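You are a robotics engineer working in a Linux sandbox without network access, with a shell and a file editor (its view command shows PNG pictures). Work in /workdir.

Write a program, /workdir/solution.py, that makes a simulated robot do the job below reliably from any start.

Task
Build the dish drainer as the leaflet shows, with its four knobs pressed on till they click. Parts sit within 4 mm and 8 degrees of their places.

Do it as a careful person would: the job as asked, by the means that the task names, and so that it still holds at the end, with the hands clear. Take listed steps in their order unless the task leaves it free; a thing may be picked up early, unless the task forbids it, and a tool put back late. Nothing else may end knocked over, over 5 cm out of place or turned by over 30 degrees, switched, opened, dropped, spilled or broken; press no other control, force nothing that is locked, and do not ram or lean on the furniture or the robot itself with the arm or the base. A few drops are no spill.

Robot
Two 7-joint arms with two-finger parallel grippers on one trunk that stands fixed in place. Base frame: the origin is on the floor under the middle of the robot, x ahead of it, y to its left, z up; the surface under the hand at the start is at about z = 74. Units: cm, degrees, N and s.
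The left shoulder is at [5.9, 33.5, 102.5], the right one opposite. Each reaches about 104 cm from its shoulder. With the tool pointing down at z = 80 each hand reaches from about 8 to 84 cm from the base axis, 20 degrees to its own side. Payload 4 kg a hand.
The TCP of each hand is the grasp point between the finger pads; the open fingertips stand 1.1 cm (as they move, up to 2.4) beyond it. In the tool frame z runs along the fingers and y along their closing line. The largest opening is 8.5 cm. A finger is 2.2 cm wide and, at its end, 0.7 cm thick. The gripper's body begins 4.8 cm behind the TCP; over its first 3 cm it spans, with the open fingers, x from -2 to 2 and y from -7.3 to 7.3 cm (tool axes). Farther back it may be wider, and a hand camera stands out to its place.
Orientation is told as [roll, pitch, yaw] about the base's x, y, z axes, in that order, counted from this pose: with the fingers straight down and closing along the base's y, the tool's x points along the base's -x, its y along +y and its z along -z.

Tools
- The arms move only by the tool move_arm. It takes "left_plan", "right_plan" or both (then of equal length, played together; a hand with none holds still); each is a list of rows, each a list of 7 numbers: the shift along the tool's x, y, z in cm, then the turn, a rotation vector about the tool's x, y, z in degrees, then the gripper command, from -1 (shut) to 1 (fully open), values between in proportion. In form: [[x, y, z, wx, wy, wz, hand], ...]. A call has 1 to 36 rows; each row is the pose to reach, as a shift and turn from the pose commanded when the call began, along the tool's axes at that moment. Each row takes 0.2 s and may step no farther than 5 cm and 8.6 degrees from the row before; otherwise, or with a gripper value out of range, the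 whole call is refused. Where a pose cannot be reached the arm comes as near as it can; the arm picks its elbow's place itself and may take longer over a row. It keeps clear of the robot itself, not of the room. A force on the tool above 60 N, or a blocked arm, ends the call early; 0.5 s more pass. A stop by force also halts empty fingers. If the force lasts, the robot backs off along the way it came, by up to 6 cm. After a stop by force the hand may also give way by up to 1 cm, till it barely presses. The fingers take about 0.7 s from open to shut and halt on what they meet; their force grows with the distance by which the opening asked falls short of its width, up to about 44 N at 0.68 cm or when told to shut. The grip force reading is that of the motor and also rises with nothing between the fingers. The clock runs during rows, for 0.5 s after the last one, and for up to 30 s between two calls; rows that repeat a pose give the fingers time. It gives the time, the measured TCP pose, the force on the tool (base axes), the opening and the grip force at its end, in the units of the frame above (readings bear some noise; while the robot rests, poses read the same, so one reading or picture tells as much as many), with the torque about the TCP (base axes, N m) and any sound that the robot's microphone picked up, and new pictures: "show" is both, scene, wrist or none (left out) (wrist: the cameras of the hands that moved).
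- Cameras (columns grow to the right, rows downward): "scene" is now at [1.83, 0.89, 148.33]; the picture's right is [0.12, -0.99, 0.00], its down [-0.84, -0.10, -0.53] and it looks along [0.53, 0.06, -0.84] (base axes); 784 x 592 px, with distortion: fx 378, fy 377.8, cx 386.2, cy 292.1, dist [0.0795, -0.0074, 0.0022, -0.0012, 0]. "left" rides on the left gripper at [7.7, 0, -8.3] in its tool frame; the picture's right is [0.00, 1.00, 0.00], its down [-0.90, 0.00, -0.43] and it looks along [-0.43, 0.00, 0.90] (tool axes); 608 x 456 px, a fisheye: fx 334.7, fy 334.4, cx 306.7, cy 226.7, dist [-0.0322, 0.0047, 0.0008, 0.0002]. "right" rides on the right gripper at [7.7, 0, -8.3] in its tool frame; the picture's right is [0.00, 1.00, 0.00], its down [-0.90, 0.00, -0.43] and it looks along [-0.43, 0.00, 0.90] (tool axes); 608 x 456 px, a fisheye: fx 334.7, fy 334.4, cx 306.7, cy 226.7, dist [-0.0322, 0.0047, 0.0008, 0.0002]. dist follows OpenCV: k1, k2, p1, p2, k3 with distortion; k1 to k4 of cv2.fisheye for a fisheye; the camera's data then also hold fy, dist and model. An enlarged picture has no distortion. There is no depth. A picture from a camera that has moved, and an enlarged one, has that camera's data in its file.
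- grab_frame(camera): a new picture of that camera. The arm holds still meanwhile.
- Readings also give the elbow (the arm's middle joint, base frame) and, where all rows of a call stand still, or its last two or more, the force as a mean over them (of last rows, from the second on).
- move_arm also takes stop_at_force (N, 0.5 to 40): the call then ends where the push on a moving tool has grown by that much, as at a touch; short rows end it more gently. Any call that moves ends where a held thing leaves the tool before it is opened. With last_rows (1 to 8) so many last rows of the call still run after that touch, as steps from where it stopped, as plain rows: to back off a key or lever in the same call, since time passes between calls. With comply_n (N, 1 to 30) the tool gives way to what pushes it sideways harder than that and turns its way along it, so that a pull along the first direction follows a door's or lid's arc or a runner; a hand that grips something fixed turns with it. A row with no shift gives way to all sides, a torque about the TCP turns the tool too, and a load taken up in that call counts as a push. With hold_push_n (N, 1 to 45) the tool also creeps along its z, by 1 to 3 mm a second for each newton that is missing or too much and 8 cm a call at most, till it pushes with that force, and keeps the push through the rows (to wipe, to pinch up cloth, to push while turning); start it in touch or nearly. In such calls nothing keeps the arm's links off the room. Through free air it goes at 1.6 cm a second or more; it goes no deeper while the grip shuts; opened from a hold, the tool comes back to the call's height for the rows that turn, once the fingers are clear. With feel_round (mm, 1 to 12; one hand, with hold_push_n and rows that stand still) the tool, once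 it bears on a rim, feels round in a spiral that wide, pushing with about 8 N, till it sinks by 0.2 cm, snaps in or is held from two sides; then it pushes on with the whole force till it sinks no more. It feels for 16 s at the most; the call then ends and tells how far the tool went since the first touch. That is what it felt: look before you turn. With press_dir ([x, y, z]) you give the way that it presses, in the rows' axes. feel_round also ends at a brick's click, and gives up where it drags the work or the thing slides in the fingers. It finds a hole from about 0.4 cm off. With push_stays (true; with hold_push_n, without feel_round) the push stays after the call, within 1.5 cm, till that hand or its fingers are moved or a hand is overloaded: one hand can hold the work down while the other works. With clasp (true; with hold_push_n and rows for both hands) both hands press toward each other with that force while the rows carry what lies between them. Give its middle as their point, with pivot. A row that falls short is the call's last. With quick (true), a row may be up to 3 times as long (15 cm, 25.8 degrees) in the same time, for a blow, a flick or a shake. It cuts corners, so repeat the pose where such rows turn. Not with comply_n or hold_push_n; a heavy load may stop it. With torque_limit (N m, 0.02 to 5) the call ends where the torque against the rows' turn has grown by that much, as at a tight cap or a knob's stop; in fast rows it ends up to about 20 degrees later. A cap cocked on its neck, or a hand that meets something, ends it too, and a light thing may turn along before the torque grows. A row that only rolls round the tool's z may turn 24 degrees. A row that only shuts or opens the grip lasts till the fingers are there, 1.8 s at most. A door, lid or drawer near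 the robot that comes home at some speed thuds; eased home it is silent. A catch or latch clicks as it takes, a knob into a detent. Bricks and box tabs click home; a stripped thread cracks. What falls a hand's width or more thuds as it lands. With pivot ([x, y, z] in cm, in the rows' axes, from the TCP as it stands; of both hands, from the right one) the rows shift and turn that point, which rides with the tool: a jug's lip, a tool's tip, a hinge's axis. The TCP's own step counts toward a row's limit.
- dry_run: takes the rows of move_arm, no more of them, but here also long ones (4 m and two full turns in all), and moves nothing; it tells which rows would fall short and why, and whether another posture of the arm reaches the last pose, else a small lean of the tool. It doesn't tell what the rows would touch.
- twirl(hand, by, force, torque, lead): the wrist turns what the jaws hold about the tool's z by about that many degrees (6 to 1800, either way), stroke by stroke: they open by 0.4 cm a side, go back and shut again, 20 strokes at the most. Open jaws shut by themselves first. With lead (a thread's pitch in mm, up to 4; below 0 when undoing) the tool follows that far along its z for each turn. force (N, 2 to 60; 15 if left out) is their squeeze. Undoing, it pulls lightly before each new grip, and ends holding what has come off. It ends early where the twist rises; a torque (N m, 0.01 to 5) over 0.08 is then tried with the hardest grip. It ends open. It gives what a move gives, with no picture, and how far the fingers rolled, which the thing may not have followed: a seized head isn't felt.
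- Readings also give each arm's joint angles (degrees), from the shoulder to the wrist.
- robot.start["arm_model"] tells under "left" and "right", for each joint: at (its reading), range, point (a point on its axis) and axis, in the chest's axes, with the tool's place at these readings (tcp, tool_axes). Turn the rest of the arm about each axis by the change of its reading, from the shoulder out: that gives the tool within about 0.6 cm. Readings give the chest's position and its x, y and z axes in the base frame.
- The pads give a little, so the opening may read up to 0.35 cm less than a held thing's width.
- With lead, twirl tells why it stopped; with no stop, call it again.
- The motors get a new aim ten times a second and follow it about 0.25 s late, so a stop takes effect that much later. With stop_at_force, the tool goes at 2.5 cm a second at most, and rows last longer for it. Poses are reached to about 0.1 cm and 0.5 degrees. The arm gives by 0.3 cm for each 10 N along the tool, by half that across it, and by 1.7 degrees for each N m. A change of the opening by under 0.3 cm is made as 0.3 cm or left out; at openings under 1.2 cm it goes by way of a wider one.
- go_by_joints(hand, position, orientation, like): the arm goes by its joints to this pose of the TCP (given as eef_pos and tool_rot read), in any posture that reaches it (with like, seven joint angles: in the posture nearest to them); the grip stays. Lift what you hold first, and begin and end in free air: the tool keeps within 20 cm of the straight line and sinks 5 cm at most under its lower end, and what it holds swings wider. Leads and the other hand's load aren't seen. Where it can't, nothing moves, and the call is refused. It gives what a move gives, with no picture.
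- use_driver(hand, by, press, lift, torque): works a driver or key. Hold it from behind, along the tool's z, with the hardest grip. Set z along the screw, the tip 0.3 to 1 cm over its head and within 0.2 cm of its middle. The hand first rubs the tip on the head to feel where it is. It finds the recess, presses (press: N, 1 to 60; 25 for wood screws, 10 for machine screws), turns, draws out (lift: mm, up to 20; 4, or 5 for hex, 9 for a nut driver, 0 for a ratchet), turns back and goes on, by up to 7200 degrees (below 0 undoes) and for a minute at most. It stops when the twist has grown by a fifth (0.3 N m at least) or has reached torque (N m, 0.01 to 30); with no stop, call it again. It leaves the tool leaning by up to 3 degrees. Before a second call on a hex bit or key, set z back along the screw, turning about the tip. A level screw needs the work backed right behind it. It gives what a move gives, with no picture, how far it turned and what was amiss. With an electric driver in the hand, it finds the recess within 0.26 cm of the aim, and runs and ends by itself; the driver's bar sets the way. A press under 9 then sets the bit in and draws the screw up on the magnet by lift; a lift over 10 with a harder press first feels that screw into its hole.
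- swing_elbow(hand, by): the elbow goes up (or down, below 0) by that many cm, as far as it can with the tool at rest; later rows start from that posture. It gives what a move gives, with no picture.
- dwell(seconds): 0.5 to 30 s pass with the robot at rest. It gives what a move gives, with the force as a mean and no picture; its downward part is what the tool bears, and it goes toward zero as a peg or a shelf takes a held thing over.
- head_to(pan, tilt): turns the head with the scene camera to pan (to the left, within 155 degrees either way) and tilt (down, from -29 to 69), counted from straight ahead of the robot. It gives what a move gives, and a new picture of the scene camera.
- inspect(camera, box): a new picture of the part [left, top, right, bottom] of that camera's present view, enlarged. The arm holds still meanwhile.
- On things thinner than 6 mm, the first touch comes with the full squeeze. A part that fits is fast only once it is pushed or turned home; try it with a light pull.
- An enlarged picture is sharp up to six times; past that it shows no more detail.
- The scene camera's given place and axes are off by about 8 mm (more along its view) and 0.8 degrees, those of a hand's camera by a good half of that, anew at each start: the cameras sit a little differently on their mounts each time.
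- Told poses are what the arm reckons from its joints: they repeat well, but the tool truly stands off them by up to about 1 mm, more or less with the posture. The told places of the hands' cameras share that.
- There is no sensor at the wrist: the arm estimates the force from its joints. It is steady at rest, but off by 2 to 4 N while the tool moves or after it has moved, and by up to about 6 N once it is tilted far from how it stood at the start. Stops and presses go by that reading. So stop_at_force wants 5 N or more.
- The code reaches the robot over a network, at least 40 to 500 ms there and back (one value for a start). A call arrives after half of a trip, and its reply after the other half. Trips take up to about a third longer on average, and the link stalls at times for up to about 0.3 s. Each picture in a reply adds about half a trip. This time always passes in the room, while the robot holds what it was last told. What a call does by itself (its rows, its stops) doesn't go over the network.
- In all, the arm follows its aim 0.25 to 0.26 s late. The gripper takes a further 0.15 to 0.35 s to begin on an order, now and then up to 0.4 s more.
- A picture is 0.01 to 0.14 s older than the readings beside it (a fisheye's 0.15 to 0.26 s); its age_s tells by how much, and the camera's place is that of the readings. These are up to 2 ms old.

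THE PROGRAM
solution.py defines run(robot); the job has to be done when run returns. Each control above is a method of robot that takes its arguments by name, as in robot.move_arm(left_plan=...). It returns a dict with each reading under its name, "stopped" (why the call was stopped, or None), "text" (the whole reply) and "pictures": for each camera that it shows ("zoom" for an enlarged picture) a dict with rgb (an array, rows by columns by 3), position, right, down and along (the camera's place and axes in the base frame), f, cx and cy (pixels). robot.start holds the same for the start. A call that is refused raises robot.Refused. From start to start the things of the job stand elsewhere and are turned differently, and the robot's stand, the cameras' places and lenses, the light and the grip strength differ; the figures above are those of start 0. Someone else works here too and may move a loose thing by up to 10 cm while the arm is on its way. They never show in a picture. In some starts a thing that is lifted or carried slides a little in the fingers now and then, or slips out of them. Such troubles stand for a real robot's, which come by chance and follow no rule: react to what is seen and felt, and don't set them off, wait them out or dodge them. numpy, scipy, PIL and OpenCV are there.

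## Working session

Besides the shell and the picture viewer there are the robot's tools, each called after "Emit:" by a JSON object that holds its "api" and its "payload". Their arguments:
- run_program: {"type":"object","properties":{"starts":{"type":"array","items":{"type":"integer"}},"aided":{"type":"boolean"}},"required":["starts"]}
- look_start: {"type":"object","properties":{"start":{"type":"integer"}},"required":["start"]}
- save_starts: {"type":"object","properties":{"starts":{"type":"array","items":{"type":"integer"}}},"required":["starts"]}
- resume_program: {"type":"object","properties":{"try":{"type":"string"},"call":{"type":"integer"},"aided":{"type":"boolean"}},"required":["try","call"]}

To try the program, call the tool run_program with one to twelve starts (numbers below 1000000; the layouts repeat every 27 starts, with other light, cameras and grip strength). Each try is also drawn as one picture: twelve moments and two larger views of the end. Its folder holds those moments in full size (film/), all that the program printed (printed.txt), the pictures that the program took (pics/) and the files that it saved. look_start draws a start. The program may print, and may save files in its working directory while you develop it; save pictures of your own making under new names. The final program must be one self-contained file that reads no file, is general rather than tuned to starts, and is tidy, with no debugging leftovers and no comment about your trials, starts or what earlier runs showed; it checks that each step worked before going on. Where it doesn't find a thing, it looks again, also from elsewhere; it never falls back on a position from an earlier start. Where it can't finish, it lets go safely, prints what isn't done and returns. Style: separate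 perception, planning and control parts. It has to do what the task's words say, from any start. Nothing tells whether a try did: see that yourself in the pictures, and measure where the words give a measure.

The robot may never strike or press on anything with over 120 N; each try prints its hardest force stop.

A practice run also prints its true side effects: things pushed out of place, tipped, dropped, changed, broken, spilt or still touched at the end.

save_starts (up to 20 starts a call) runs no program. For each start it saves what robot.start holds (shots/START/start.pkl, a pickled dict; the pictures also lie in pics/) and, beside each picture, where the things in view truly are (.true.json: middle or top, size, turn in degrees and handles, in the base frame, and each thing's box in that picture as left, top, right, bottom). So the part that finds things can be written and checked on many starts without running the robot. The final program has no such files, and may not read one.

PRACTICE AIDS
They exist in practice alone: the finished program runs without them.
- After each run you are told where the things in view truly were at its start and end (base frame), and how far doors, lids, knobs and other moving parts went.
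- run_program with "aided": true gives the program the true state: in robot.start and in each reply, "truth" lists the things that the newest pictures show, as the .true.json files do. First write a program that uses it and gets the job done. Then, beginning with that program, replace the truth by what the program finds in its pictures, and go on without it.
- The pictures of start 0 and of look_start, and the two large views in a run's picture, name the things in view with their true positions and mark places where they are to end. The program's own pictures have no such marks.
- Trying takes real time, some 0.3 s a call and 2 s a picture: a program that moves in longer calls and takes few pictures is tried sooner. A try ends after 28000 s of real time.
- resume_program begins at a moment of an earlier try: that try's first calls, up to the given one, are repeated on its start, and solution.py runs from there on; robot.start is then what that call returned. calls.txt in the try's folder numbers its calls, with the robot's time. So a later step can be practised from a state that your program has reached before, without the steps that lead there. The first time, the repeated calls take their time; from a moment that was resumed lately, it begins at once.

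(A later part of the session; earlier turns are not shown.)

```bash
cd /workdir && cut -c1-260 runs/013_start2/out.txt | head -150
```

```text
  41    77   locate = cup 3 views [41] S([54.07 29.26 74.73] up [-0. -0.  1.] sup 0.96 ev 90 seen 0.9) S([58.74 31.66 77.91] up [1.   0.   0.04] sup 0.54 ev 31 seen 1.0) S([58.65 31.48 77.9 ] up [ 0.99 -0.03  0.11] sup 0.50 ev 25 seen 1.0)
  42    79   locate = cup 3 views [42] S([32.78 57.55 73.75] up [-0.   -0.01  1.  ] sup 0.92 ev 79 seen 0.8) S([34.8  61.65 77.91] up [ 1.   -0.01 -0.02] sup 0.54 ev 31 seen 1.0) S([35.04 61.77 77.77] up [ 1.    0.01 -0.04] sup 0.53 ev 30 seen 1.0)
  43    81   locate = knob 2 views [43] S([ 43.91 -41.35  74.66] up [ 0.98 -0.1   0.15] sup 0.82 ev 28 seen 0.7) S([ 43.43 -40.86  73.79] up [ 0.03 -0.03  1.  ] sup 0.90 ev 25 seen 0.5) S([ 42.51 -40.1   75.04] up [0.99 0.11 0.  ] sup 0.54 ev 19 seen 1.0)
  44    83   locate = knob 2 views [44] S([ 53.73 -37.49  73.69] up [ 0.03 -0.03  1.  ] sup 0.86 ev 22 seen 0.5) S([ 52.61 -36.66  75.13] up [ 0.99  0.12 -0.02] sup 0.55 ev 21 seen 1.0) S([ 53.48 -36.29  75.27] up [ 0.99 -0.01 -0.16] sup 0.55 ev 20 seen 1.0)
  45    84   locate = knob 2 views [45] S([28.11 10.81 73.63] up [-0. -0.  1.] sup 0.94 ev 26 seen 0.5) S([26.84 10.75 75.12] up [ 0.99 -0.02 -0.14] sup 0.48 ev 13 seen 1.0) S([26.8  10.4  75.32] up [ 0.98 -0.01 -0.18] sup 0.47 ev 12 seen 1.0)
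  46    86   locate = knob 2 views [46] S([ 48.63 -20.27  74.87] up [ 0.06 -0.03  1.  ] sup 0.96 ev 27 seen 0.5) S([ 48.1  -19.15  76.52] up [ 0.99  0.01 -0.1 ] sup 0.52 ev 17 seen 1.0) S([ 47.15 -20.29  76.53] up [1.   0.02 0.03] sup 0.49 ev 15 seen 1.0)
  46    86  take_stock = board [48.05  7.57 76.05] tilt 0.0 [err [ 0.05 -0.03  0.15] t0]
   leaflet [75.56 10.18 86.98] tilt 0.0
   hoop tray [44.11 39.37 75.21] tilt 0.0
   post tray [ 44.66 -22.68  75.36] tilt 0.0
   cup [54.07 29.27 78.98] tilt 0.2 [err [ 0.27  0.07 -0.42] t0]
   cup [32.78 57.58 78.  ] tilt 0.4 [err [ 0.08  0.08 -0.2 ] t0]
   knob [ 43.28 -40.72  74.79] tilt 81.5 [err [-0.02 -0.02 -0.11] t0]
   knob [ 53.71 -37.48  74.58] tilt 2.1 [err [10.41  3.22 -0.32] t0]
   knob [28.11 10.81 74.53] tilt 0.3 [err [ 0.11  0.01 -0.37] t0]
   knob [ 48.58 -20.25  75.77] tilt 3.9 [err [ 5.28 20.45  0.87] t0] bare 320
  49    90   carry Leg(hoop [38.5  30.12 79.23] tilt 0.0 [err [-0.   -0.08 -0.07] t0] placed left grip 0 tilt 0/0 -> [48.    6.57 75.61] d1.4 cost 4.6)
  54    95    confirm = True hoop [38.5  30.16 79.23] tilt 0.1 [err [ 0.   -0.04 -0.07] t0] placed hoop [ 0.01  0.03 -0.01 -0.03 -0.06  0.04] sup 0.79 seen 1.5
  58    99    take = width 0.95
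  62   104    measure_in_hand = hoop [47.99  6.57 82.04] tilt 0.7 [err [-0.01 -0.03 -0.16] t1] hoop [ 0.05  0.02  0.1   0.63 -0.24 -0.03] sup 0.72 seen 1.9 | board [-0.01  0.02 -0.02  0.    0.    0.01] sup 0.88 seen 2.4
  64   107    insert = True off [-0.02  0.01 -0.11] click False
  68   111    confirm = True hoop [47.97  6.62 79.37] tilt 0.2 [err [-0.03 -0.08 -0.33] t0] placed hoop [-0.    0.01 -0.14 -0.4   0.17 -0.  ] sup 0.74 seen 1.4
  71   114   carry Leg(hoop [38.3  34.62 79.23] tilt 0.0 [err [ 0.   -0.08 -0.07] t0] placed left grip 0 tilt 0/0 -> [48.14  9.77 75.61] d1.4 cost 4.6)
  76   118    confirm = True hoop [38.3  34.68 79.22] tilt 0.1 [err [-0.   -0.02 -0.08] t0] placed hoop [-0.01  0.06 -0.01 -0.1   0.02  0.03] sup 0.76 seen 1.6
  80   123    take = width 0.99
  84   128    measure_in_hand = hoop [48.16  9.75 82.25] tilt 0.5 [err [ 0.06 -0.05 -0.15] t0] hoop [0.01 0.01 0.11 0.19 0.19 0.16] sup 0.75 seen 1.7 | board [-0.01  0.    0.    0.    0.    0.02] sup 0.82 seen 2.1
  86   131    insert = True off [ 0.   -0.01 -0.12] click False
  90   134    confirm = True hoop [48.25  9.75 79.36] tilt 0.6 [err [ 0.15 -0.05 -0.34] t0] placed hoop [ 0.12 -0.   -0.15  0.22 -0.48  0.2 ] sup 0.68 seen 1.4
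  93   137   carry Leg(hoop [38.11 39.12 79.23] tilt 0.0 [err [ 0.01 -0.08 -0.07] t0] placed left grip 0 tilt 0/0 -> [48.29 12.96 75.61] d1.4 cost 4.6)
  98   141    confirm = True hoop [38.22 39.2  79.22] tilt 0.3 [err [ 0.12 -0.   -0.08] t0] placed hoop [ 0.11  0.08 -0.02 -0.26  0.06 -0.03] sup 0.76 seen 1.6
 102   145    take = width 0.95
 106   150    measure_in_hand = hoop [48.16 12.91 82.11] tilt 0.1 [err [ 0.06 -0.09 -0.09] t0] hoop [-0.08  0.01  0.1   0.16  0.04 -0.04] sup 0.78 seen 1.7 | board [ 0.03 -0.01  0.01  0.    0.    0.02] sup 0.73 seen 1.6
 108   153    insert = True off [ 0.01 -0.01 -0.13] click False
 112   156    confirm = True hoop [48.47 12.98 79.43] tilt 0.6 [err [ 0.17 -0.02 -0.27] t0] placed hoop [ 0.15  0.03 -0.09  0.27 -0.54 -0.04] sup 0.70 seen 1.5
 115   159   carry Leg(hoop [37.92 43.61 79.23] tilt 0.0 [err [ 0.02 -0.09 -0.07] t0] placed left grip 0 tilt 0/0 -> [48.43 16.16 75.61] d1.4 cost 4.7)
 120   163    confirm = True hoop [37.91 43.67 79.22] tilt 0.1 [err [ 0.01 -0.03 -0.08] t0] placed hoop [-0.01  0.06 -0.01  0.02 -0.05 -0.02] sup 0.79 seen 1.6
 124   167    take = width 0.95
 128   173    measure_in_hand = hoop [48.46 16.14 82.4 ] tilt 0.8 [err [-0.04 -0.06 -0.1 ] t1] hoop [-0.06  0.    0.   -0.4  -0.03  0.35] sup 0.80 seen 1.7 | board [-0.03  0.04 -0.01  0.    0.    0.01] sup 0.58 seen 1.1
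 130   175    insert = True off [ 0.02 -0.   -0.11] click False
 134   179    confirm = True hoop [48.49 16.2  79.41] tilt 0.2 [err [ 0.09  0.   -0.29] t0] placed hoop [ 0.06 -0.   -0.11 -0.2   0.09  0.35] sup 0.80 seen 1.5
 137   183   carry Leg(hoop [37.73 48.11 79.23] tilt 0.0 [err [ 0.03 -0.09 -0.07] t0] placed left grip 0 tilt 0/0 -> [48.58 19.36 75.61] d1.4 cost 4.7)
 142   187    confirm = True hoop [37.7  48.17 79.22] tilt 0.0 [err [ 0.   -0.03 -0.08] t0] placed hoop [-0.03  0.06 -0.01 -0.01 -0.02 -0.02] sup 0.87 seen 1.6
 146   191    take = width 0.95
 150   200    measure_in_hand = hoop [48.62 19.37 82.05] tilt 0.6 [err [ 0.02 -0.03 -0.15] t0] hoop [-0.03  0.01  0.1   0.02  0.28  0.01] sup 0.78 seen 1.7 | board [-0.03 -0.   -0.01  0.    0.    0.03] sup 0.42 seen 1.0
 152   202    insert = True off [ 0.01 -0.05 -0.13] click False
 156   207    confirm = True hoop [48.71 19.36 79.39] tilt 0.5 [err [ 0.21 -0.04 -0.31] t0] placed hoop [ 0.15  0.05 -0.1   0.23 -0.34 -0.07] sup 0.75 seen 1.5
 159   210   carry Leg(cup [54.07 29.27 78.98] tilt 0.2 [err [ 0.27  0.07 -0.42] t0] left grip 0 tilt 0/0 -> [51.25 -0.88 75.61] d1.0 cost 4.6)
 159   210    examine cup [54.07 29.27 78.98] tilt 0.2 [err [ 0.27  0.07 -0.42] t0]
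 159   210     sight cup [54.07 29.27 78.98]
 162   215      locate = cup 3 views [161, 162] S([53.81 29.15 75.12] up [0. 0. 1.] sup 0.96 ev 127 seen 1.9) S([50.18 25.29 78.29] up [ 0.99  0.02 -0.12] sup 0.18 ev -30 seen 1.3) S([52.8  23.83 79.09] up [ 0.99 -0.   -0.13] sup 0.18 ev -30 seen 1.3)
 164   220     sight = S([53.77 29.12 75.21] up [ 0. -0.  1.] sup 0.93 ev 217 seen 3.4)
 164   220    examine = cup [53.77 29.12 79.46] tilt 0.0 [err [-0.03 -0.08  0.06] t0]
 167   225   carry Leg(cup [53.77 29.12 79.46] tilt 0.0 [err [-0.03 -0.08  0.06] t0] left grip 0 tilt 0/0 -> [51.26 -0.88 75.61] d1.0 cost 4.6)
 172   229    confirm = True cup [53.75 29.19 79.37] tilt 0.2 [err [-0.05 -0.01 -0.03] t0] cup [-0.02  0.07 -0.09  0.1  -0.14  0.35] sup 0.94 seen 1.9
 176   233    confirm = False cup [53.75 29.19 79.37] tilt 0.2 [err [ 1.85 -6.61 -0.03] t0] cup [ 0.21  0.17  0.01 -0.04  0.07 -0.  ] sup 0.03 seen 1.5
 177   234   carry !! Mishap the cup is not where it was
 181   240   locate = cup 3 views [181] S([51.84 35.71 75.14] up [-0.01 -0.01  1.  ] sup 0.94 ev 98 seen 1.0) S([56.53 39.   78.2 ] up [ 1.   -0.   -0.04] sup 0.54 ev 31 seen 1.0) S([56.2  38.71 78.55] up [ 1.    0.03 -0.01] sup 0.53 ev 30 seen 1.0)
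 182   241   carry Leg(cup [51.87 35.73 79.39] tilt 0.6 [err [-0.03 -0.07 -0.01] t0] left grip 0 tilt 1/0 -> [51.25 -0.88 75.61] d1.0 cost 4.7)
 182   241    examine cup [51.87 35.73 79.39] tilt 0.6 [err [-0.03 -0.07 -0.01] t0]
 182   241     sight cup [51.87 35.73 79.39]
 185   246      locate = cup 3 views [184, 185] S([51.97 35.81 75.1 ] up [0. 0. 1.] sup 0.97 ev 170 seen 2.5) S([54.56 37.33 77.28] up [ 0.99 -0.03  0.15] sup 0.25 ev -29 seen 2.1) S([48.66 40.47 79.48] up [1.   0.01 0.  ] sup 0.20 ev -37 seen 1.8)
 187   252     sight = S([51.92 35.81 75.21] up [ 0. -0.  1.] sup 0.97 ev 272 seen 4.0)
 187   252    examine = cup [51.92 35.81 79.46] tilt 0.0 [err [0.02 0.01 0.06] t0]
 190   256   carry Leg(cup [51.92 35.81 79.46] tilt 0.0 [err [0.02 0.01 0.06] t0] left grip 0 tilt 0/0 -> [51.25 -0.88 75.61] d1.0 cost 4.7)
 195   260    confirm = True cup [51.88 35.81 79.37] tilt 0.1 [err [-0.02  0.01 -0.03] t0] cup [-0.04  0.01 -0.09  0.09 -0.1   0.19] sup 0.96 seen 1.9
 199   264    confirm = True cup [51.9  35.84 79.34] tilt 0.1 [err [ 0.    0.04 -0.06] t0] cup [ 0.02  0.03 -0.02 -0.03 -0.02  0.  ] sup 0.92 seen 1.5
 201   267    take = width 5.59
 205   274    measure_in_hand = cup [51.26 -0.99 81.89] tilt 0.3 [err [-0.04  0.01 -0.11] t0] cup [ 0.06  0.01 -0.02  0.09 -0.21  0.  ] sup 0.82 seen 2.2 | board [ 0.01  0.06 -0.07  0.    0.   -0.03] sup 0.56 seen 0.9
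 207   277    insert = True off [-0.03 -0.04 -0.02] click False
 211   281    confirm = True cup [51.24 -0.87 79.61] tilt 0.1 [err [ 0.04  0.03 -0.19] t0] placed cup [ 0.02  0.   -0.17 -0.02  0.01  0.05] sup 0.90 seen 1.5
 213   283   carry Leg(cup [32.78 57.58 78.  ] tilt 0.4 [err [ 0.08  0.08 -0.2 ] t0] left grip 0 tilt 0/0 -> [44.05 -0.56 75.61] d1.0 cost 5.2)
 213   283    examine cup [32.78 57.58 78.  ] tilt 0.4 [err [ 0.08  0.08 -0.2 ] t0]
 213   283     sight cup [32.78 57.58 78.  ]
 216   290      locate = cup 3 views [215, 216] S([32.7  57.54 73.95] up [0. 0. 1.] sup 0.92 ev 157 seen 2.5) S([36.15 52.1  76.55] up [ 0.95  0.01 -0.31] sup 0.15 ev -33 seen 1.2) S([27.79 60.42 78.11] up [ 1.    0.02 -0.01] sup 0.19 ev -34 seen 1.6)
 218   295     sight = S([32.69 57.51 74.01] up [-0. -0.  1.] sup 0.91 ev 246 seen 4.0)
 218   295    examine = cup [32.69 57.51 78.26] tilt 0.0 [err [-0.01  0.01  0.06] t0]
 220   297   carry Leg(cup [32.69 57.51 78.26] tilt 0.0 [err [-0.01  0.01  0.06] t0] left grip 0 tilt 0/0 -> [44.06 -0.55 75.61] d1.0 cost 5.2)
 225   301    confirm = True cup [32.68 57.49 78.21] tilt 0.2 [err [-0.02 -0.01  0.01] t0] cup [-0.01 -0.01 -0.05  0.16 -0.07  0.  ] sup 0.84 seen 1.9
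 229   304    confirm = True cup [32.65 57.49 78.16] tilt 0.2 [err [-0.05 -0.01 -0.04] t0] cup [-0.03 -0.   -0.06  0.06  0.01  0.  ] sup 0.82 seen 1.6
 231   307    take = width 5.55
 235   314    measure_in_hand = cup [43.93 -0.7  82.19] tilt 0.3 [err [-0.07  0.   -0.11] t0] cup [ 0.03  0.02 -0.03  0.1   0.1  -0.  ] sup 0.72 seen 2.2 | board [-0.01  0.04 -0.06  0.    0.   -0.02] sup 0.47 seen 0.8
 237   317       > move_arm {'stop_at_force': 8} [44.09, -0.48, 82.98] [0.2, -0.2, 1.1] ["left joints allow a turn about the tool's z of: [220.0, -230.0]", "stopped in row 8 (left hand): the force on the tool changed by as much as was asked; the commanded pose
 237   317    insert = True off [ 0.02  0.04 -0.  ] click False
 241   321    confirm = True cup [44.07 -0.46 79.66] tilt 0.2 [err [-0.03 -0.06 -0.14] t0] placed cup [ 0.01  0.02 -0.15 -0.09  0.11  0.41] sup 0.84 seen 1.5
 243   323   carry Leg(post [ 48.25 -14.12  80.21] tilt 0.0 [err [-0.15 -0.22  0.01] t0] placed left grip 0 tilt 0/0 -> [57.84 20.93 75.61] d2.2 cost 4.7)
 248   327    confirm = True post [ 48.5  -14.02  80.19] tilt 0.1 [err [ 0.1  -0.12 -0.01] t0] placed post [ 0.25  0.1  -0.02  0.03  0.06  0.  ] sup 0.43 seen 1.6
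 252   331    take = width 1.6
 256   338    measure_in_hand = post [57.63 20.97 83.97] tilt 0.3 [err [ 0.03 -0.03  0.07] t0] post [-0.08  0.03 -0.06 -0.17 -0.3   0.  ] sup 0.81 seen 1.6 | board [ 0.01 -0.02 -0.03  0.    0.    0.07] sup 0.26 seen 0.4
 258   342    insert = True off [ 0.06  0.03 -0.25] click False
 262   346    confirm = True post [57.9  20.98 80.52] tilt 0.1 [err [ 0.   -0.02 -0.08] t0] placed post [ 0.01  0.03  0.19 -0.12  0.18 -0.  ] sup 0.81 seen 1.5
 263   347   carry Leg(post [ 41.25 -14.04  80.21] tilt 0.0 [err [-0.15 -0.24  0.01] t0] placed right grip 0 tilt 0/0 -> [39.47 21.77 75.61] d2.2 cost 4.7)
 271   356    confirm = True post [ 41.34 -14.07  80.23] tilt 0.2 [err [-0.06 -0.27  0.03] t0] placed post [ 0.09 -0.03  0.02  0.15 -0.17 -0.  ] sup 0.42 seen 1.4
 275   361    take = width 1.56
 279   367    measure_in_hand = post [39.5  22.   84.21] tilt 0.6 [err [-0.   -0.1   0.01] t1] post [ 0.22  0.    0.02  0.33 -0.53  0.  ] sup 0.77 seen 1.7 | board [-0.03 -0.03 -0.01  0.    0.   -0.  ] sup 0.35 seen 0.6
 281   371    insert = True off [0.03 0.06 0.02] click False
 285   375    confirm = True post [39.5  21.82 80.5 ] tilt 0.0 [err [ 0.   -0.08 -0.1 ] t0] placed post [ 0.03  0.01 -0.12 -0.13 -0.13 -0.  ] sup 0.82 seen 1.5
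 289   381   carry Leg(post [ 55.25 -14.19  80.21] tilt 0.0 [err [-0.15 -0.19  0.01] t0] placed right grip 0 tilt 0/0 -> [56.58 -6.64 75.61] d2.2 cost 4.2)
 295   387    confirm = True post [ 55.44 -14.04  80.2 ] tilt 0.0 [err [ 0.04 -0.04  0.  ] t0] placed post [ 0.19  0.15 -0.01  0.    0.01 -0.  ] sup 0.69 seen 1.5
 299   391    take = width 1.6
 303   395    measure_in_hand = post [56.52 -6.65 84.09] tilt 0.3 [err [ 0.02 -0.05 -0.01] t1] post [-0.02  0.   -0.08  0.31 -0.02  0.  ] sup 0.78 seen 1.2 | board [-0.    0.02 -0.05  0.    0.    0.04] sup 0.20 seen 0.2
 305   399       > move_arm {'stop_at_force': 8} [56.63, -6.62, 83.42] [-1.3, -1.3, 0.3] ["right joints allow a turn about the tool's z of: [230.0, -200.0]", "stopped in row 13 (right hand): the force on the tool changed by as much as was asked; the commanded 
 305   399    insert = True off [ 0.04 -0.02  0.08] click False
 309   402    confirm = True post [56.66 -6.65 80.59] tilt 0.1 [err [ 0.06 -0.05 -0.01] t0] placed post [ 0.02 -0.01 -0.06  0.14 -0.15  0.  ] sup 0.79 seen 1.5
 313   408   carry Leg(post [ 34.25 -13.97  80.21] tilt 0.0 [err [-0.15 -0.17  0.01] t0] placed right grip 0 tilt 0/0 -> [38.2  -5.8  75.61] d2.2 cost 4.2)
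 319   414    confirm = True post [ 34.45 -13.77  80.21] tilt 0.1 [err [0.05 0.03 0.01] t0] placed post [ 0.2   0.2  -0.    0.07 -0.06  0.  ] sup 0.67 seen 1.3
 323   419    take = width 1.56
 327   423    measure_in_hand = post [38.15 -5.87 83.92] tilt 0.7 [err [ 0.05 -0.07  0.02] t1] post [-0.06  0.01 -0.01  0.35 -0.49 -0.  ] sup 0.75 seen 1.6 | board [-0.02  0.01  0.01  0.    0.   -0.04] sup 0.56 seen 0.3
 329   428       > move_arm {'stop_at_force': 8} [38.18, -5.76, 83.45] [1.1, -2.3, -0.6] ["right joints allow a turn about the tool's z of: [270.0, -210.0]", "stopped in row 13 (right hand): the force on the tool changed by as much as was asked; the commanded 
 329   428    insert = True off [ 0.01 -0.05  0.  ] click False
 333   432    confirm = True post [38.21 -5.77 80.6 ] tilt 0.1 [err [ 0.01 -0.07 -0.  ] t0] placed post [ 0.02  0.06 -0.02 -0.03  0.31  0.  ] sup 0.80 seen 1.3
 339   441   carry Leg(rail [ 44.62 -26.58  76.51] tilt 0.0 [err [-0.18 -0.18  0.01] t0] placed right grip 0 tilt 0/0 -> [57.21  7.15 83.41] d2.2 cost 4.8)
 344   445    confirm = True rail [ 44.83 -26.39  76.51] tilt 0.1 [err [0.03 0.01 0.01] t0] placed rail [ 0.21  0.19 -0.   -0.05  0.05 -0.03] sup 0.76 seen 1.3
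 348   449    take = width 2.39
 352   455    measure_in_hand = rail [57.33  7.12 86.85] tilt 0.6 [err [ 0.03 -0.08 -0.15] t0] rail [-0.04 -0.    0.47  0.64 -0.05  0.02] sup 0.91 seen 1.5 | board [-0.04  0.   -0.03  0.    0.   -0.04] sup 0.20 seen 0.6 | post [-0.   -0.    0.02  0.1  -0.11  0
 354   460    insert = True off [ 0.04  0.03 -0.07] click False
 358   464    confirm = True rail [57.28  7.17 83.79] tilt 3.9 [err [ 0.08 -0.03 -0.11] t0] placed rail [ 0.07  0.   -0.03  0.08  3.95 -0.19] sup 0.87 seen 1.5
 362   470   carry Leg(rail [ 44.56 -32.38  76.51] tilt 0.0 [err [-0.24 -0.18  0.01] t0] placed right grip 0 tilt 0/0 -> [38.83  7.99 83.41] d2.2 cost 4.9)
 367   474    confirm = True rail [ 44.79 -32.18  76.51] tilt 0.0 [err [-0.01  0.02  0.01] t0] placed rail [ 0.23  0.2  -0.   -0.05 -0.01 -0.05] sup 0.83 seen 1.5
 371   478    take = width 2.39
 375   485    measure_in_hand = rail [38.85  7.95 87.16] tilt 0.3 [err [ 0.05 -0.05 -0.04] t0] rail [-0.06  0.    0.08  0.05  0.07  0.02] sup 0.88 seen 1.8 | board [-0.03  0.01  0.01  0.    0.    0.01] sup 0.43 seen 0.8 | post [ 0.02  0.06  0.04  0.1  -0.02  0
 377   490    insert = True off [ 0.07  0.08 -0.11] click False
 381   494    confirm = True rail [38.91  8.03 83.76] tilt 2.7 [err [ 0.11 -0.07 -0.14] t0] placed rail [ 0.03 -0.05 -0.05  0.02  2.61 -0.06] sup 0.90 seen 1.4
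 385   507   carry Leg(knob [28.11 10.81 74.53] tilt 0.3 [err [ 0.11  0.01 -0.37] t0] right grip 24 tilt 0/0 -> [28.5   2.   74.01] d0.0 cost 14.5)
 385   507    examine knob [28.11 10.81 74.53] tilt 0.3 [err [ 0.11  0.01 -0.37] t0]
 385   507     sight knob [28.11 10.81 74.53]
 390   518      locate = knob 2 views [389, 390] S([28.06 10.79 73.99] up [0.03 0.01 1.  ] sup 0.91 ev 64 seen 1.4) S([27.49 11.42 75.09] up [ 0.98  0.02 -0.21] sup 0.44 ev 19 seen 2.0) S([27.97 11.61 74.97] up [ 1.   -0.   -0.06] sup 0.45 ev 16 seen 1.6)
 392   522     sight = S([28.02 10.8  74.01] up [ 0. -0.  1.] sup 0.90 ev 111 seen 2.5)
 392   522    examine = knob [28.02 10.8  74.91] tilt 0.0 [err [0.02 0.   0.01] t0]
 396   532   carry Leg(knob [28.02 10.8  74.91] tilt 0.0 [err [0.02 0.   0.01] t0] left grip 0 tilt 0/0 -> [57.85 20.93 84.41] d1.2 cost 4.8)
 397   533      > dry_run {} None None ['left hand would fall short: row 14, 15, 16, 17 (row 14: joint 4, 7 at its end (1 is at the shoulder); short by 1.3 cm and 142.0 degrees; another posture of the arm reache']
 397   533   carry !! Mishap the arm does not reach there
 399   537   carry Leg(knob [28.02 10.8  74.91] tilt 0.0 [err [0.02 0.   0.01] t0] left grip 0 tilt 0/0 -> [57.85 20.93 84.41] d1.2 cost 4.8)
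 400   538      > dry_run {} None None ['left hand would fall short: row 14, 15, 16, 17, 18, 19 (row 14: joint 6, 7 at its end (1 is at the shoulder); short by 0.3 cm and 25.0 degrees; another posture of the arm']
 400   538   carry !! Mishap the arm does not reach there
 402   542   carry Leg(knob [28.02 10.8  74.91] tilt 0.0 [err [0.02 0.   0.01] t0] left grip 0 tilt 0/0 -> [57.85 20.93 84.41] d1.2 cost 4.8)
 408   550    confirm = True knob [28.   10.77 74.9 ] tilt 0.0 [err [ 0.   -0.03  0.  ] t0] knob [-0.02 -0.03 -0.01  0.01 -0.    0.  ] sup 0.88 seen 1.0
 412   555    confirm = True knob [28.   10.77 74.89] tilt 0.0 [err [ 0.   -0.03 -0.01] t0] knob [ 0.   -0.01 -0.01 -0.01 -0.    0.  ] sup 0.79 seen 0.8
 414   558    take = width 2.2
 418   565    measure_in_hand = knob [57.81 20.93 87.64] tilt 0.6 [err [ 0.01  0.03 -0.06] t1] knob [-0.06  0.01  0.04  0.04  0.32  0.  ] sup 0.83 seen 0.8 | board [-0.03  0.04 -0.01  0.    0.    0.02] sup 0.21 seen 0.2 | post [-0.01  0.02  0.01  0.02 -0.14  0
 421   572       > move_arm {'hold_push_n': 12} [58.06, 20.95, 87.27] [-2.1, 0.1, 10.3] ["left joints allow a turn about the tool's z of: [200.0, -240.0]"]
 422   574       > move_arm {'hold_push_n': 30} [58.29, 20.78, 87.08] [-2.2, -0.7, 25.9] ["left joints allow a turn about the tool's z of: [200.0, -240.0]", 'heard: snap']
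 422   574    insert = True off [0.1  0.01 0.08] click True
 426   581    confirm = True knob [57.92 20.96 85.24] tilt 0.7 [err [ 0.12 -0.04 -0.06] t0] placed knob [-0.36  0.17  0.08  0.06  0.49 -0.  ] sup 0.96 seen 1.6
 430   592   carry Leg(knob [ 48.58 -20.25  75.77] tilt 3.9 [err [ 5.28 20.45  0.87] t0] right grip 24 tilt 4/0 -> [ 44.69 -19.68  75.21] d0.0 cost 14.8)
 430   592    examine knob [ 48.58 -20.25  75.77] tilt 3.9 [err [ 5.28 20.45  0.87] t0]
 430   592     sight knob [ 48.58 -20.25  75.77]
 433   600      locate = knob 2 views [432, 433] S([ 48.46 -20.19  75.15] up [ 0.02 -0.02  1.  ] sup 0.98 ev 43 seen 0.9) S([ 47.62 -19.8   76.49] up [ 0.96  0.02 -0.27] sup 0.42 ev 8 seen 1.0) S([ 47.63 -19.59  76.88] up [ 0.93 -0.02 -0.36] sup 0.37 ev 2 seen
 435   604     sight = S([ 48.37 -20.15  75.21] up [-0.  0.  1.] sup 0.94 ev 79 seen 1.7)
 435   604    examine = knob [ 48.37 -20.15  76.11] tilt 0.0 [err [ 5.07 20.55  1.21] t0]
 438   611   carry Leg(knob [ 48.37 -20.15  76.11] tilt 0.0 [err [ 5.07 20.55  1.21] t0] right grip 0 tilt 0/0 -> [39.47 21.77 84.41] d1.2 cost 4.9)
```

View /workdir/runs/013_start2/film.png

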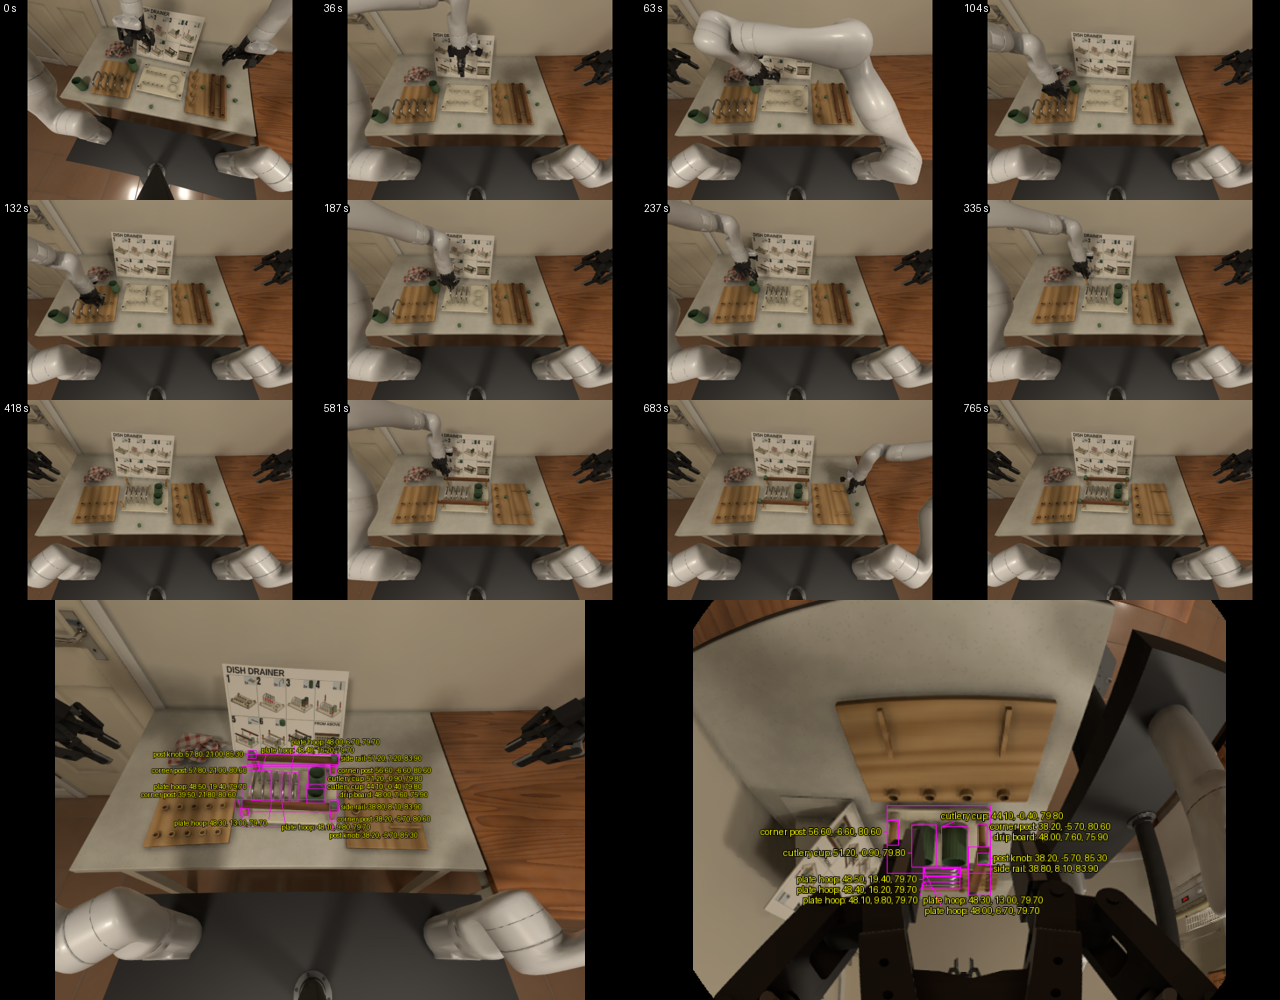

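```bash
cd /workdir; tail -n +151 runs/013_start2/out.txt | cut -c1-200 | grep -v "locate =" | tail -45; echo; grep -E '!!|>|False [a-z]|END|sight =' runs/013_start3/out.txt | cut -c1-220
```

```text
 471   665     sight = S([ 53.5  -37.35  74.01] up [-0.  0.  1.] sup 0.81 ev 83 seen 2.2)
 471   665    examine = knob [ 53.5  -37.35  74.91] tilt 0.0 [err [10.2   3.35  0.01] t0]
 474   670   carry Leg(knob [ 53.5  -37.35  74.91] tilt 0.0 [err [10.2   3.35  0.01] t0] right grip 0 tilt 0/0 -> [56.58 -6.64 84.41] d1.2 cost 4.7)
 480   676    confirm = True knob [ 53.53 -37.29  74.9 ] tilt 0.0 [err [10.23  3.41  0.  ] t0] knob [ 0.03  0.06 -0.01  0.02 -0.04  0.  ] sup 0.82 seen 1.6
 484   680    confirm = True knob [ 53.49 -37.32  74.89] tilt 0.0 [err [10.19  3.38 -0.01] t0] knob [-0.04 -0.03 -0.01 -0.   -0.    0.  ] sup 0.65 seen 1.0
 486   683    take = width 2.2
 490   689    measure_in_hand = knob [56.53 -6.62 87.8 ] tilt 0.6 [err [ -1.27 -27.62   2.5 ] t0] knob [-0.03 -0.01  0.    0.01  0.53  0.  ] sup 0.85 seen 0.9 | board [-0.04  0.01  0.    0.    0.   -0
 493   694       > move_arm {'hold_push_n': 12} [56.68, -6.56, 87.25] [-1.0, -2.2, 10.8] ["right joints allow a turn about the tool's z of: [220.0, -200.0]"]
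 494   696       > move_arm {'hold_push_n': 30} [56.84, -6.41, 87.09] [-0.7, -2.1, 27.7] ["right joints allow a turn about the tool's z of: [220.0, -200.0]", 'heard: snap']
 494   696    insert = True off [0.08 0.02 0.08] click True
 498   701    confirm = True knob [56.64 -6.61 85.26] tilt 1.0 [err [ -1.16 -27.61  -0.04] t0] placed knob [-0.2  -0.19  0.04 -0.08  0.08 -0.  ] sup 0.96 seen 1.5
 502   708   carry Leg(knob [ 43.28 -40.72  74.79] tilt 81.5 [err [-0.02 -0.02 -0.11] t0] left grip 6 tilt 37/45 -> [ 38.66 -22.62  75.21] d0.0 cost 15.6)
 502   708    examine knob [ 43.28 -40.72  74.79] tilt 81.5 [err [-0.02 -0.02 -0.11] t0]
 502   708     sight knob [ 43.28 -40.72  74.79]
 508   719     sight = S([ 43.31 -40.75  74.01] up [0. 0. 1.] sup 0.88 ev 108 seen 2.5)
 508   719    examine = knob [ 43.31 -40.75  74.91] tilt 0.0 [err [ 0.01 -0.05  0.01] t0]
 512   727   carry Leg(knob [ 43.31 -40.75  74.91] tilt 0.0 [err [ 0.01 -0.05  0.01] t0] right grip 0 tilt 0/0 -> [38.2  -5.8  84.41] d1.2 cost 4.7)
 518   733    confirm = True knob [ 43.34 -40.73  74.9 ] tilt 0.0 [err [ 0.04 -0.03 -0.  ] t0] knob [ 0.03  0.02 -0.02  0.01 -0.03  0.  ] sup 0.83 seen 1.6
 522   737    confirm = True knob [ 43.28 -40.77  74.88] tilt 0.0 [err [-0.02 -0.07 -0.02] t0] knob [-0.06 -0.04 -0.01 -0.01 -0.   -0.  ] sup 0.58 seen 0.6
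 524   739    take = width 2.2
 528   747    measure_in_hand = knob [38.3  -5.69 87.69] tilt 0.8 [err [ 0.    0.01 -0.01] t0] knob [ 0.03 -0.01 -0.04 -0.07  0.79  0.  ] sup 0.81 seen 0.9 | board [ 0.02  0.   -0.    0.    0.   -0.1 
 530   752       > move_arm {'stop_at_force': 8} [38.35, -5.63, 87.26] [-1.1, -1.6, 2.2] ["right joints allow a turn about the tool's z of: [270.0, -210.0]", "stopped in row 9 (right hand): the force 
 531   755       > move_arm {'hold_push_n': 12} [38.35, -5.61, 87.22] [-1.0, -1.1, 10.3] ["right joints allow a turn about the tool's z of: [270.0, -210.0]"]
 532   757       > move_arm {'hold_push_n': 30} [38.51, -5.47, 87.06] [-2.0, -2.5, 28.3] ["right joints allow a turn about the tool's z of: [270.0, -210.0]", 'heard: snap']
 532   757    insert = True off [0.11 0.08 0.16] click True
 536   764    confirm = True knob [38.27 -5.74 85.3 ] tilt 0.4 [err [ 0.07 -0.04  0.  ] t0] placed knob [-0.22 -0.22  0.04 -0.75  0.27 -0.  ] sup 0.98 seen 1.4
 536   764   review
 543   776    confirm = True hoop [47.94  6.62 79.59] tilt 0.2 [err [-0.06 -0.08 -0.11] t0] placed hoop [-0.01  0.01  0.22  0.17 -0.28  0.04] sup 0.77 seen 1.5
 543   776    confirm = True hoop [48.15  9.71 79.48] tilt 0.2 [err [ 0.05 -0.09 -0.22] t0] placed hoop [-0.08 -0.04  0.11 -0.08  0.67 -0.01] sup 0.67 seen 1.4
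 543   777    confirm = True hoop [48.56 12.99 79.35] tilt 0.2 [err [ 0.26 -0.01 -0.35] t0] placed hoop [ 0.11  0.02 -0.08 -0.28  0.44  0.02] sup 0.63 seen 1.5
 543   777    confirm = True hoop [48.46 16.14 79.49] tilt 0.3 [err [ 0.06 -0.06 -0.21] t0] placed hoop [-0.01 -0.06  0.08 -0.01  0.13  0.06] sup 0.69 seen 1.9
 543   778    confirm = True hoop [48.57 19.32 79.49] tilt 0.2 [err [ 0.07 -0.08 -0.21] t0] placed hoop [-0.12 -0.04  0.1  -0.3   0.51 -0.04] sup 0.72 seen 2.0
 543   778    confirm = True post [38.2  -5.76 80.6 ] tilt 0.2 [err [-0.   -0.06 -0.  ] t0] placed post [-0.01  0.01  0.   -0.12  0.15  0.  ] sup 0.83 seen 0.6
 543   778    confirm = True post [39.47 21.79 80.5 ] tilt 0.1 [err [-0.03 -0.01 -0.1 ] t0] placed post [-0.03 -0.03  0.    0.09  0.02 -0.  ] sup 0.86 seen 0.6
 543   779    confirm = True post [57.88 20.95 80.52] tilt 0.1 [err [ 0.08 -0.05 -0.08] t0] placed post [-0.03 -0.03  0.    0.14 -0.12 -0.  ] sup 0.87 seen 0.6
 543   779    confirm = True post [56.61 -6.62 80.59] tilt 0.3 [err [ 0.01 -0.02 -0.01] t0] placed post [-0.05  0.02  0.    0.2  -0.09  0.  ] sup 0.84 seen 0.5
 543   779    confirm = True rail [57.23  7.14 83.85] tilt 5.0 [err [ 0.03 -0.06 -0.05] t0] placed rail [-0.05 -0.03  0.05  0.14  1.09 -0.02] sup 0.95 seen 0.9
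 543   780    confirm = True rail [38.85  8.01 83.82] tilt 3.0 [err [ 0.05 -0.09 -0.08] t0] placed rail [-0.06 -0.02  0.07 -0.02  0.32 -0.18] sup 0.80 seen 2.0
 543   780    confirm = True cup [44.07 -0.48 79.71] tilt 0.2 [err [-0.03 -0.08 -0.09] t0] placed cup [ 0.   -0.02  0.05  0.15  0.03  0.21] sup 0.90 seen 2.3
 543   781    confirm = True knob [38.22 -5.78 85.33] tilt 0.7 [err [ 0.02 -0.08  0.03] t0] placed knob [-0.05 -0.04  0.03 -0.03 -0.41  0.  ] sup 0.96 seen 2.1
 543   781    confirm = True knob [56.62 -6.62 85.23] tilt 1.1 [err [18.42 -0.92 -0.07] t0] placed knob [-0.02 -0.02 -0.03  0.02 -0.09  0.  ] sup 0.96 seen 0.6
 543   781    confirm = True knob [57.88 20.89 85.29] tilt 0.6 [err [ 0.08 -0.11 -0.01] t0] placed knob [-0.04 -0.07  0.06  0.22  0.06  0.  ] sup 0.94 seen 1.3
 543   781    confirm = True knob [39.49 21.78 85.3 ] tilt 0.9 [err [-18.31   0.78  -0.  ] t0] placed knob [-0.04 -0.09  0.03  0.09 -0.3  -0.  ] sup 0.91 seen 2.1
 543   782    confirm = True cup [51.27 -0.94 79.71] tilt 0.1 [err [ 0.07 -0.04 -0.09] t0] placed cup [ 0.04 -0.07  0.1   0.17  0.07 -0.01] sup 0.92 seen 1.5
 543   782  END [('hoop', [0.4, 0.4])]

  49    92   carry Leg(hoop [42.9  26.99 79.27] tilt 0.0 [err [-0.   -0.01 -0.03] t0] placed left grip 0 tilt 0/0 -> [50.8   3.2  75.65] d1.4 cost 4.6)
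  64   111       > move_arm {'stop_at_force': 8} [50.77, 3.21, 84.65] [0.3, -2.1, 2.8] ["left joints allow a turn about the tool's z of: [250.0, -190.0]", "stopped in row 10 (left hand): the force on the tool changed by 
  71   118   carry Leg(hoop [43.07 31.48 79.27] tilt 0.0 [err [-0.03 -0.02 -0.03] t0] placed left grip 0 tilt 0/0 -> [51.12  6.38 75.65] d1.4 cost 4.6)
  93   141   carry Leg(hoop [43.24 35.98 79.27] tilt 0.0 [err [ 0.04 -0.02 -0.03] t0] placed left grip 0 tilt 0/0 -> [51.44  9.56 75.65] d1.4 cost 4.6)
 115   165   carry Leg(hoop [43.41 40.48 79.27] tilt 0.0 [err [ 0.01 -0.02 -0.03] t0] placed left grip 0 tilt 0/0 -> [51.77 12.75 75.65] d1.4 cost 4.6)
 137   191   carry Leg(hoop [43.58 44.97 79.27] tilt 0.0 [err [ 0.08 -0.03 -0.03] t0] placed left grip 0 tilt 0/0 -> [52.11 15.93 75.65] d1.4 cost 4.7)
 159   219   carry Leg(cup [54.15 33.58 79.05] tilt 0.2 [err [ 0.35  0.18 -0.35] t0] left grip 0 tilt 0/0 -> [53.64 -4.43 75.65] d1.0 cost 4.8)
 164   230     sight = S([53.81 33.43 75.25] up [0. 0. 1.] sup 0.95 ev 233 seen 3.5)
 167   235   carry Leg(cup [53.81 33.43 79.5 ] tilt 0.0 [err [0.01 0.03 0.1 ] t0] left grip 0 tilt 0/0 -> [53.64 -4.43 75.65] d1.0 cost 4.8)
 190   266   carry Leg(cup [56.56 51.16 77.78] tilt 0.0 [err [ 0.36  0.26 -0.42] t0] left grip 0 tilt 0/0 -> [46.47 -3.7  75.65] d1.0 cost 5.1)
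 195   278     sight = S([56.16 50.81 74.05] up [ 0. -0.  1.] sup 0.91 ev 226 seen 3.6)
 197   281   carry Leg(cup [56.16 50.81 78.3 ] tilt 0.0 [err [-0.04 -0.09  0.1 ] t0] left grip 0 tilt 0/0 -> [46.47 -3.7  75.65] d1.0 cost 5.1)
 214   303       > move_arm {'stop_at_force': 8} [46.51, -3.7, 83.03] [1.7, 0.3, 2.1] ["left joints allow a turn about the tool's z of: [210.0, -220.0]", "stopped in row 8 (left hand): the force on the tool changed by as
 229   324    sight = S([ 33.02 -11.88  74.05] up [0. 0. 1.] sup 0.90 ev 109 seen 2.5)
 235   335   carry Leg(post [ 46.2  -18.46  80.25] tilt 0.0 [err [-0.2   0.04  0.05] t0] placed left grip 0 tilt 0/0 -> [61.43 16.98 75.65] d2.2 cost 4.8)
 256   363   carry Leg(post [ 39.21 -18.45  80.25] tilt 0.0 [err [-0.19  0.05  0.05] t0] placed right grip 0 tilt 0/0 -> [43.14 18.86 75.65] d2.2 cost 4.8)
 282   397   carry Leg(post [ 53.2  -18.47  80.25] tilt 0.0 [err [-0.2   0.03  0.05] t0] placed right grip 0 tilt 0/0 -> [40.32 -8.6  75.65] d2.2 cost 4.3)
 306   426   carry Leg(post [ 60.2  -18.48  80.25] tilt 0.0 [err [-0.2   0.02  0.05] t0] placed right grip 0 tilt 0/0 -> [ 58.63 -10.47  75.65] d2.2 cost 4.2)
 332   458   carry Leg(rail [ 49.69 -30.96  76.55] tilt 0.0 [err [-0.21  0.04  0.05] t0] placed right grip 0 tilt 0/0 -> [60.03  3.25 83.45] d2.2 cost 4.8)
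 355   489   carry Leg(rail [ 49.68 -36.76  76.55] tilt 0.0 [err [-0.22  0.04  0.05] t0] placed right grip 0 tilt 0/0 -> [41.73  5.13 83.45] d2.2 cost 4.9)
 378   523   carry Leg(knob [ 33.02 -11.88  74.95] tilt 0.0 [err [0.02 0.02 0.05] t0] left grip 0 tilt 0/0 -> [61.44 16.98 84.45] d1.2 cost 4.8)
 379   525      > dry_run {} None None ["left hand would fall short: row 28, 29, 30, 31 (row 28: the arm would meet the robot's body; short by 0.6 cm and 99.0 degrees; another posture of the arm reaches the last"]
 379   525   carry !! Mishap the arm does not reach there
 381   528   carry Leg(knob [ 33.02 -11.88  74.95] tilt 0.0 [err [0.02 0.02 0.05] t0] left grip 0 tilt 0/0 -> [61.44 16.98 84.45] d1.2 cost 4.8)
 400   561       > move_arm {'hold_push_n': 12} [61.55, 16.91, 87.27] [0.4, 0.0, 11.4] ["left joints allow a turn about the tool's z of: [190.0, -230.0]"]
 401   564       > move_arm {'hold_push_n': 30} [61.68, 16.86, 86.87] [-1.6, 0.1, 24.5] ["left joints allow a turn about the tool's z of: [190.0, -230.0]", 'heard: snap']
 409   577   carry Leg(knob [ 68.32 -24.47  74.75] tilt 2.0 [err [ 0.12 -0.07 -0.15] t0] right grip 0 tilt 2/0 -> [43.14 18.86 84.45] d1.2 cost 5.0)
 414   589     sight = S([ 68.21 -24.38  74.05] up [0. 0. 1.] sup 0.90 ev 105 seen 2.5)
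 417   597   carry Leg(knob [ 68.21 -24.38  74.95] tilt 0.0 [err [0.01 0.02 0.05] t0] right grip 0 tilt 0/0 -> [43.14 18.86 84.45] d1.2 cost 5.0)
 422   605    confirm = False knob [ 68.21 -24.38  74.95] tilt 0.0 [err [-0.99  5.32  0.05] t0] knob [-0.43 -0.08  0.   -0.   -0.   -0.  ] sup 0.10 seen 1.6
 422   605   carry !! Mishap the knob is not where it was
 425   613   carry Leg(knob [ 68.21 -24.38  74.95] tilt 0.0 [err [-0.99  5.32  0.05] t0] right grip 0 tilt 0/0 -> [43.14 18.86 84.45] d1.2 cost 5.0)
 435   637    sight = S([ 69.28 -29.79  74.05] up [ 0. -0.  1.] sup 0.88 ev 106 seen 2.5)
 439   644   carry Leg(knob [ 69.28 -29.79  74.95] tilt 0.0 [err [ 0.08 -0.09  0.05] t0] right grip 0 tilt 0/0 -> [43.14 18.86 84.45] d1.2 cost 5.1)
 457   670       > move_arm {'hold_push_n': 12} [43.24, 19.06, 87.15] [-0.7, 0.1, 9.8] ["right joints allow a turn about the tool's z of: [170.0, -190.0]"]
 458   672       > move_arm {'hold_push_n': 30} [43.28, 19.12, 86.75] [1.7, -2.4, 23.8] ["right joints allow a turn about the tool's z of: [170.0, -190.0]", 'heard: snap']
 466   693   carry Leg(knob [ 53.4  -24.72  75.96] tilt 84.5 [err [ -8.1  -41.72  -9.34] t0] right grip 35 tilt 6/0 -> [ 56.59 -27.07  76.33] d0.0 cost 22.1)
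 471   707     sight = S([ 53.4  -24.72  75.25] up [ 0. -0.  1.] sup 0.90 ev 88 seen 2.0)
 474   712   carry Leg(knob [ 53.4  -24.72  76.15] tilt 0.0 [err [ -8.1  -41.72  -9.15] t0] right grip 0 tilt 0/0 -> [ 58.63 -10.47  84.45] d1.2 cost 4.3)
 484   723    confirm = False knob [ 53.44 -24.69  76.13] tilt 0.0 [err [ -8.06 -41.69  -9.17] t0] knob [-0.03 -0.01 -0.01  0.01  0.    0.  ] sup 0.49 seen 0.6
 485   724   carry !! Mishap the knob is not where it was
 489   733   carry Leg(knob [ 53.44 -24.69  76.13] tilt 0.0 [err [ -8.06 -41.69  -9.17] t0] right grip 0 tilt 0/0 -> [ 58.63 -10.47  84.45] d1.2 cost 4.3)
 494   743     sight = S([ 53.4  -24.71  75.25] up [-0.  0.  1.] sup 0.90 ev 92 seen 2.1)
 497   749   carry Leg(knob [ 53.4  -24.71  76.15] tilt 0.0 [err [ -8.1  -41.71  -9.15] t0] right grip 0 tilt 0/0 -> [ 58.63 -10.47  84.45] d1.2 cost 4.3)
 507   763    confirm = False knob [ 53.4  -24.68  76.13] tilt 0.0 [err [ -8.1  -41.68  -9.17] t0] knob [ 0.01 -0.02 -0.01  0.01  0.    0.  ] sup 0.48 seen 0.6
 508   764   carry !! Mishap the knob is not where it was
 512   771   carry Leg(knob [ 53.4  -24.68  76.13] tilt 0.0 [err [ -8.1  -41.68  -9.17] t0] right grip 0 tilt 0/0 -> [ 58.63 -10.47  84.45] d1.2 cost 4.3)
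 517   783     sight = S([ 53.41 -24.71  75.25] up [ 0. -0.  1.] sup 0.90 ev 88 seen 2.1)
 520   789   carry Leg(knob [ 53.41 -24.71  76.15] tilt 0.0 [err [ -8.09 -41.71  -9.15] t0] right grip 0 tilt 0/0 -> [ 58.63 -10.47  84.45] d1.2 cost 4.3)
 539   822       > move_arm {'hold_push_n': 12} [58.74, -10.41, 87.29] [0.1, -1.0, 10.5] ["right joints allow a turn about the tool's z of: [220.0, -200.0]"]
 540   825       > move_arm {'hold_push_n': 30} [58.71, -10.33, 86.76] [-1.4, -0.5, 25.2] ["right joints allow a turn about the tool's z of: [230.0, -200.0]", 'heard: snap']
 555   864     sight = S([ 32.62 -18.87  74.05] up [-0.  0.  1.] sup 0.88 ev 107 seen 2.5)
 559   874   carry Leg(knob [ 32.62 -18.87  74.95] tilt 0.0 [err [-10.48 -37.77 -10.35] t0] left grip 2 tilt 15/15 -> [40.32 -8.6  84.45] d1.2 cost 6.2)
 560   877      > dry_run {} None None ["left hand would fall short: row 14, 15, 16, 17, 18, 19, 20, 21, 22, 23 (row 14: the arm would meet the robot's body; short by 0.6 cm and 65.0 degrees; another posture of "]
 560   877   carry !! Mishap the arm does not reach there
 562   880   carry Leg(knob [ 32.62 -18.87  74.95] tilt 0.0 [err [-10.48 -37.77 -10.35] t0] left grip 1 tilt 15/15 -> [40.32 -8.6  84.45] d1.2 cost 6.2)
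 580   919       > move_arm {'hold_push_n': 12} [40.17, -8.38, 87.25] [-0.9, -0.5, 11.3] ["left joints allow a turn about the tool's z of: [210.0, -240.0]"]
 581   922       > move_arm {'hold_push_n': 30} [40.41, -8.44, 86.95] [0.5, 0.3, 27.3] ["left joints allow a turn about the tool's z of: [210.0, -240.0]", 'heard: snap']
 592   952  END []
```

```bash
cd /workdir && nproc && free -m && (nohup bash -c 'while true; do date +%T; free -m | sed -n 2p; ps -eo rss,pcpu,cmd --sort=-rss | head -4 | cut -c1-100; sleep 60; done' > /tmp/mem.log 2>&1 &) ; du -sh runs; df -h /workdir | tail -1
```

```text
2
               total        used        free      shared  buff/cache   available
Mem:            3984         344        3193          13         678        3640
Swap:              0           0           0
3.0G	runs
/dev/vda        252G  4.5G   77G   6% /
```

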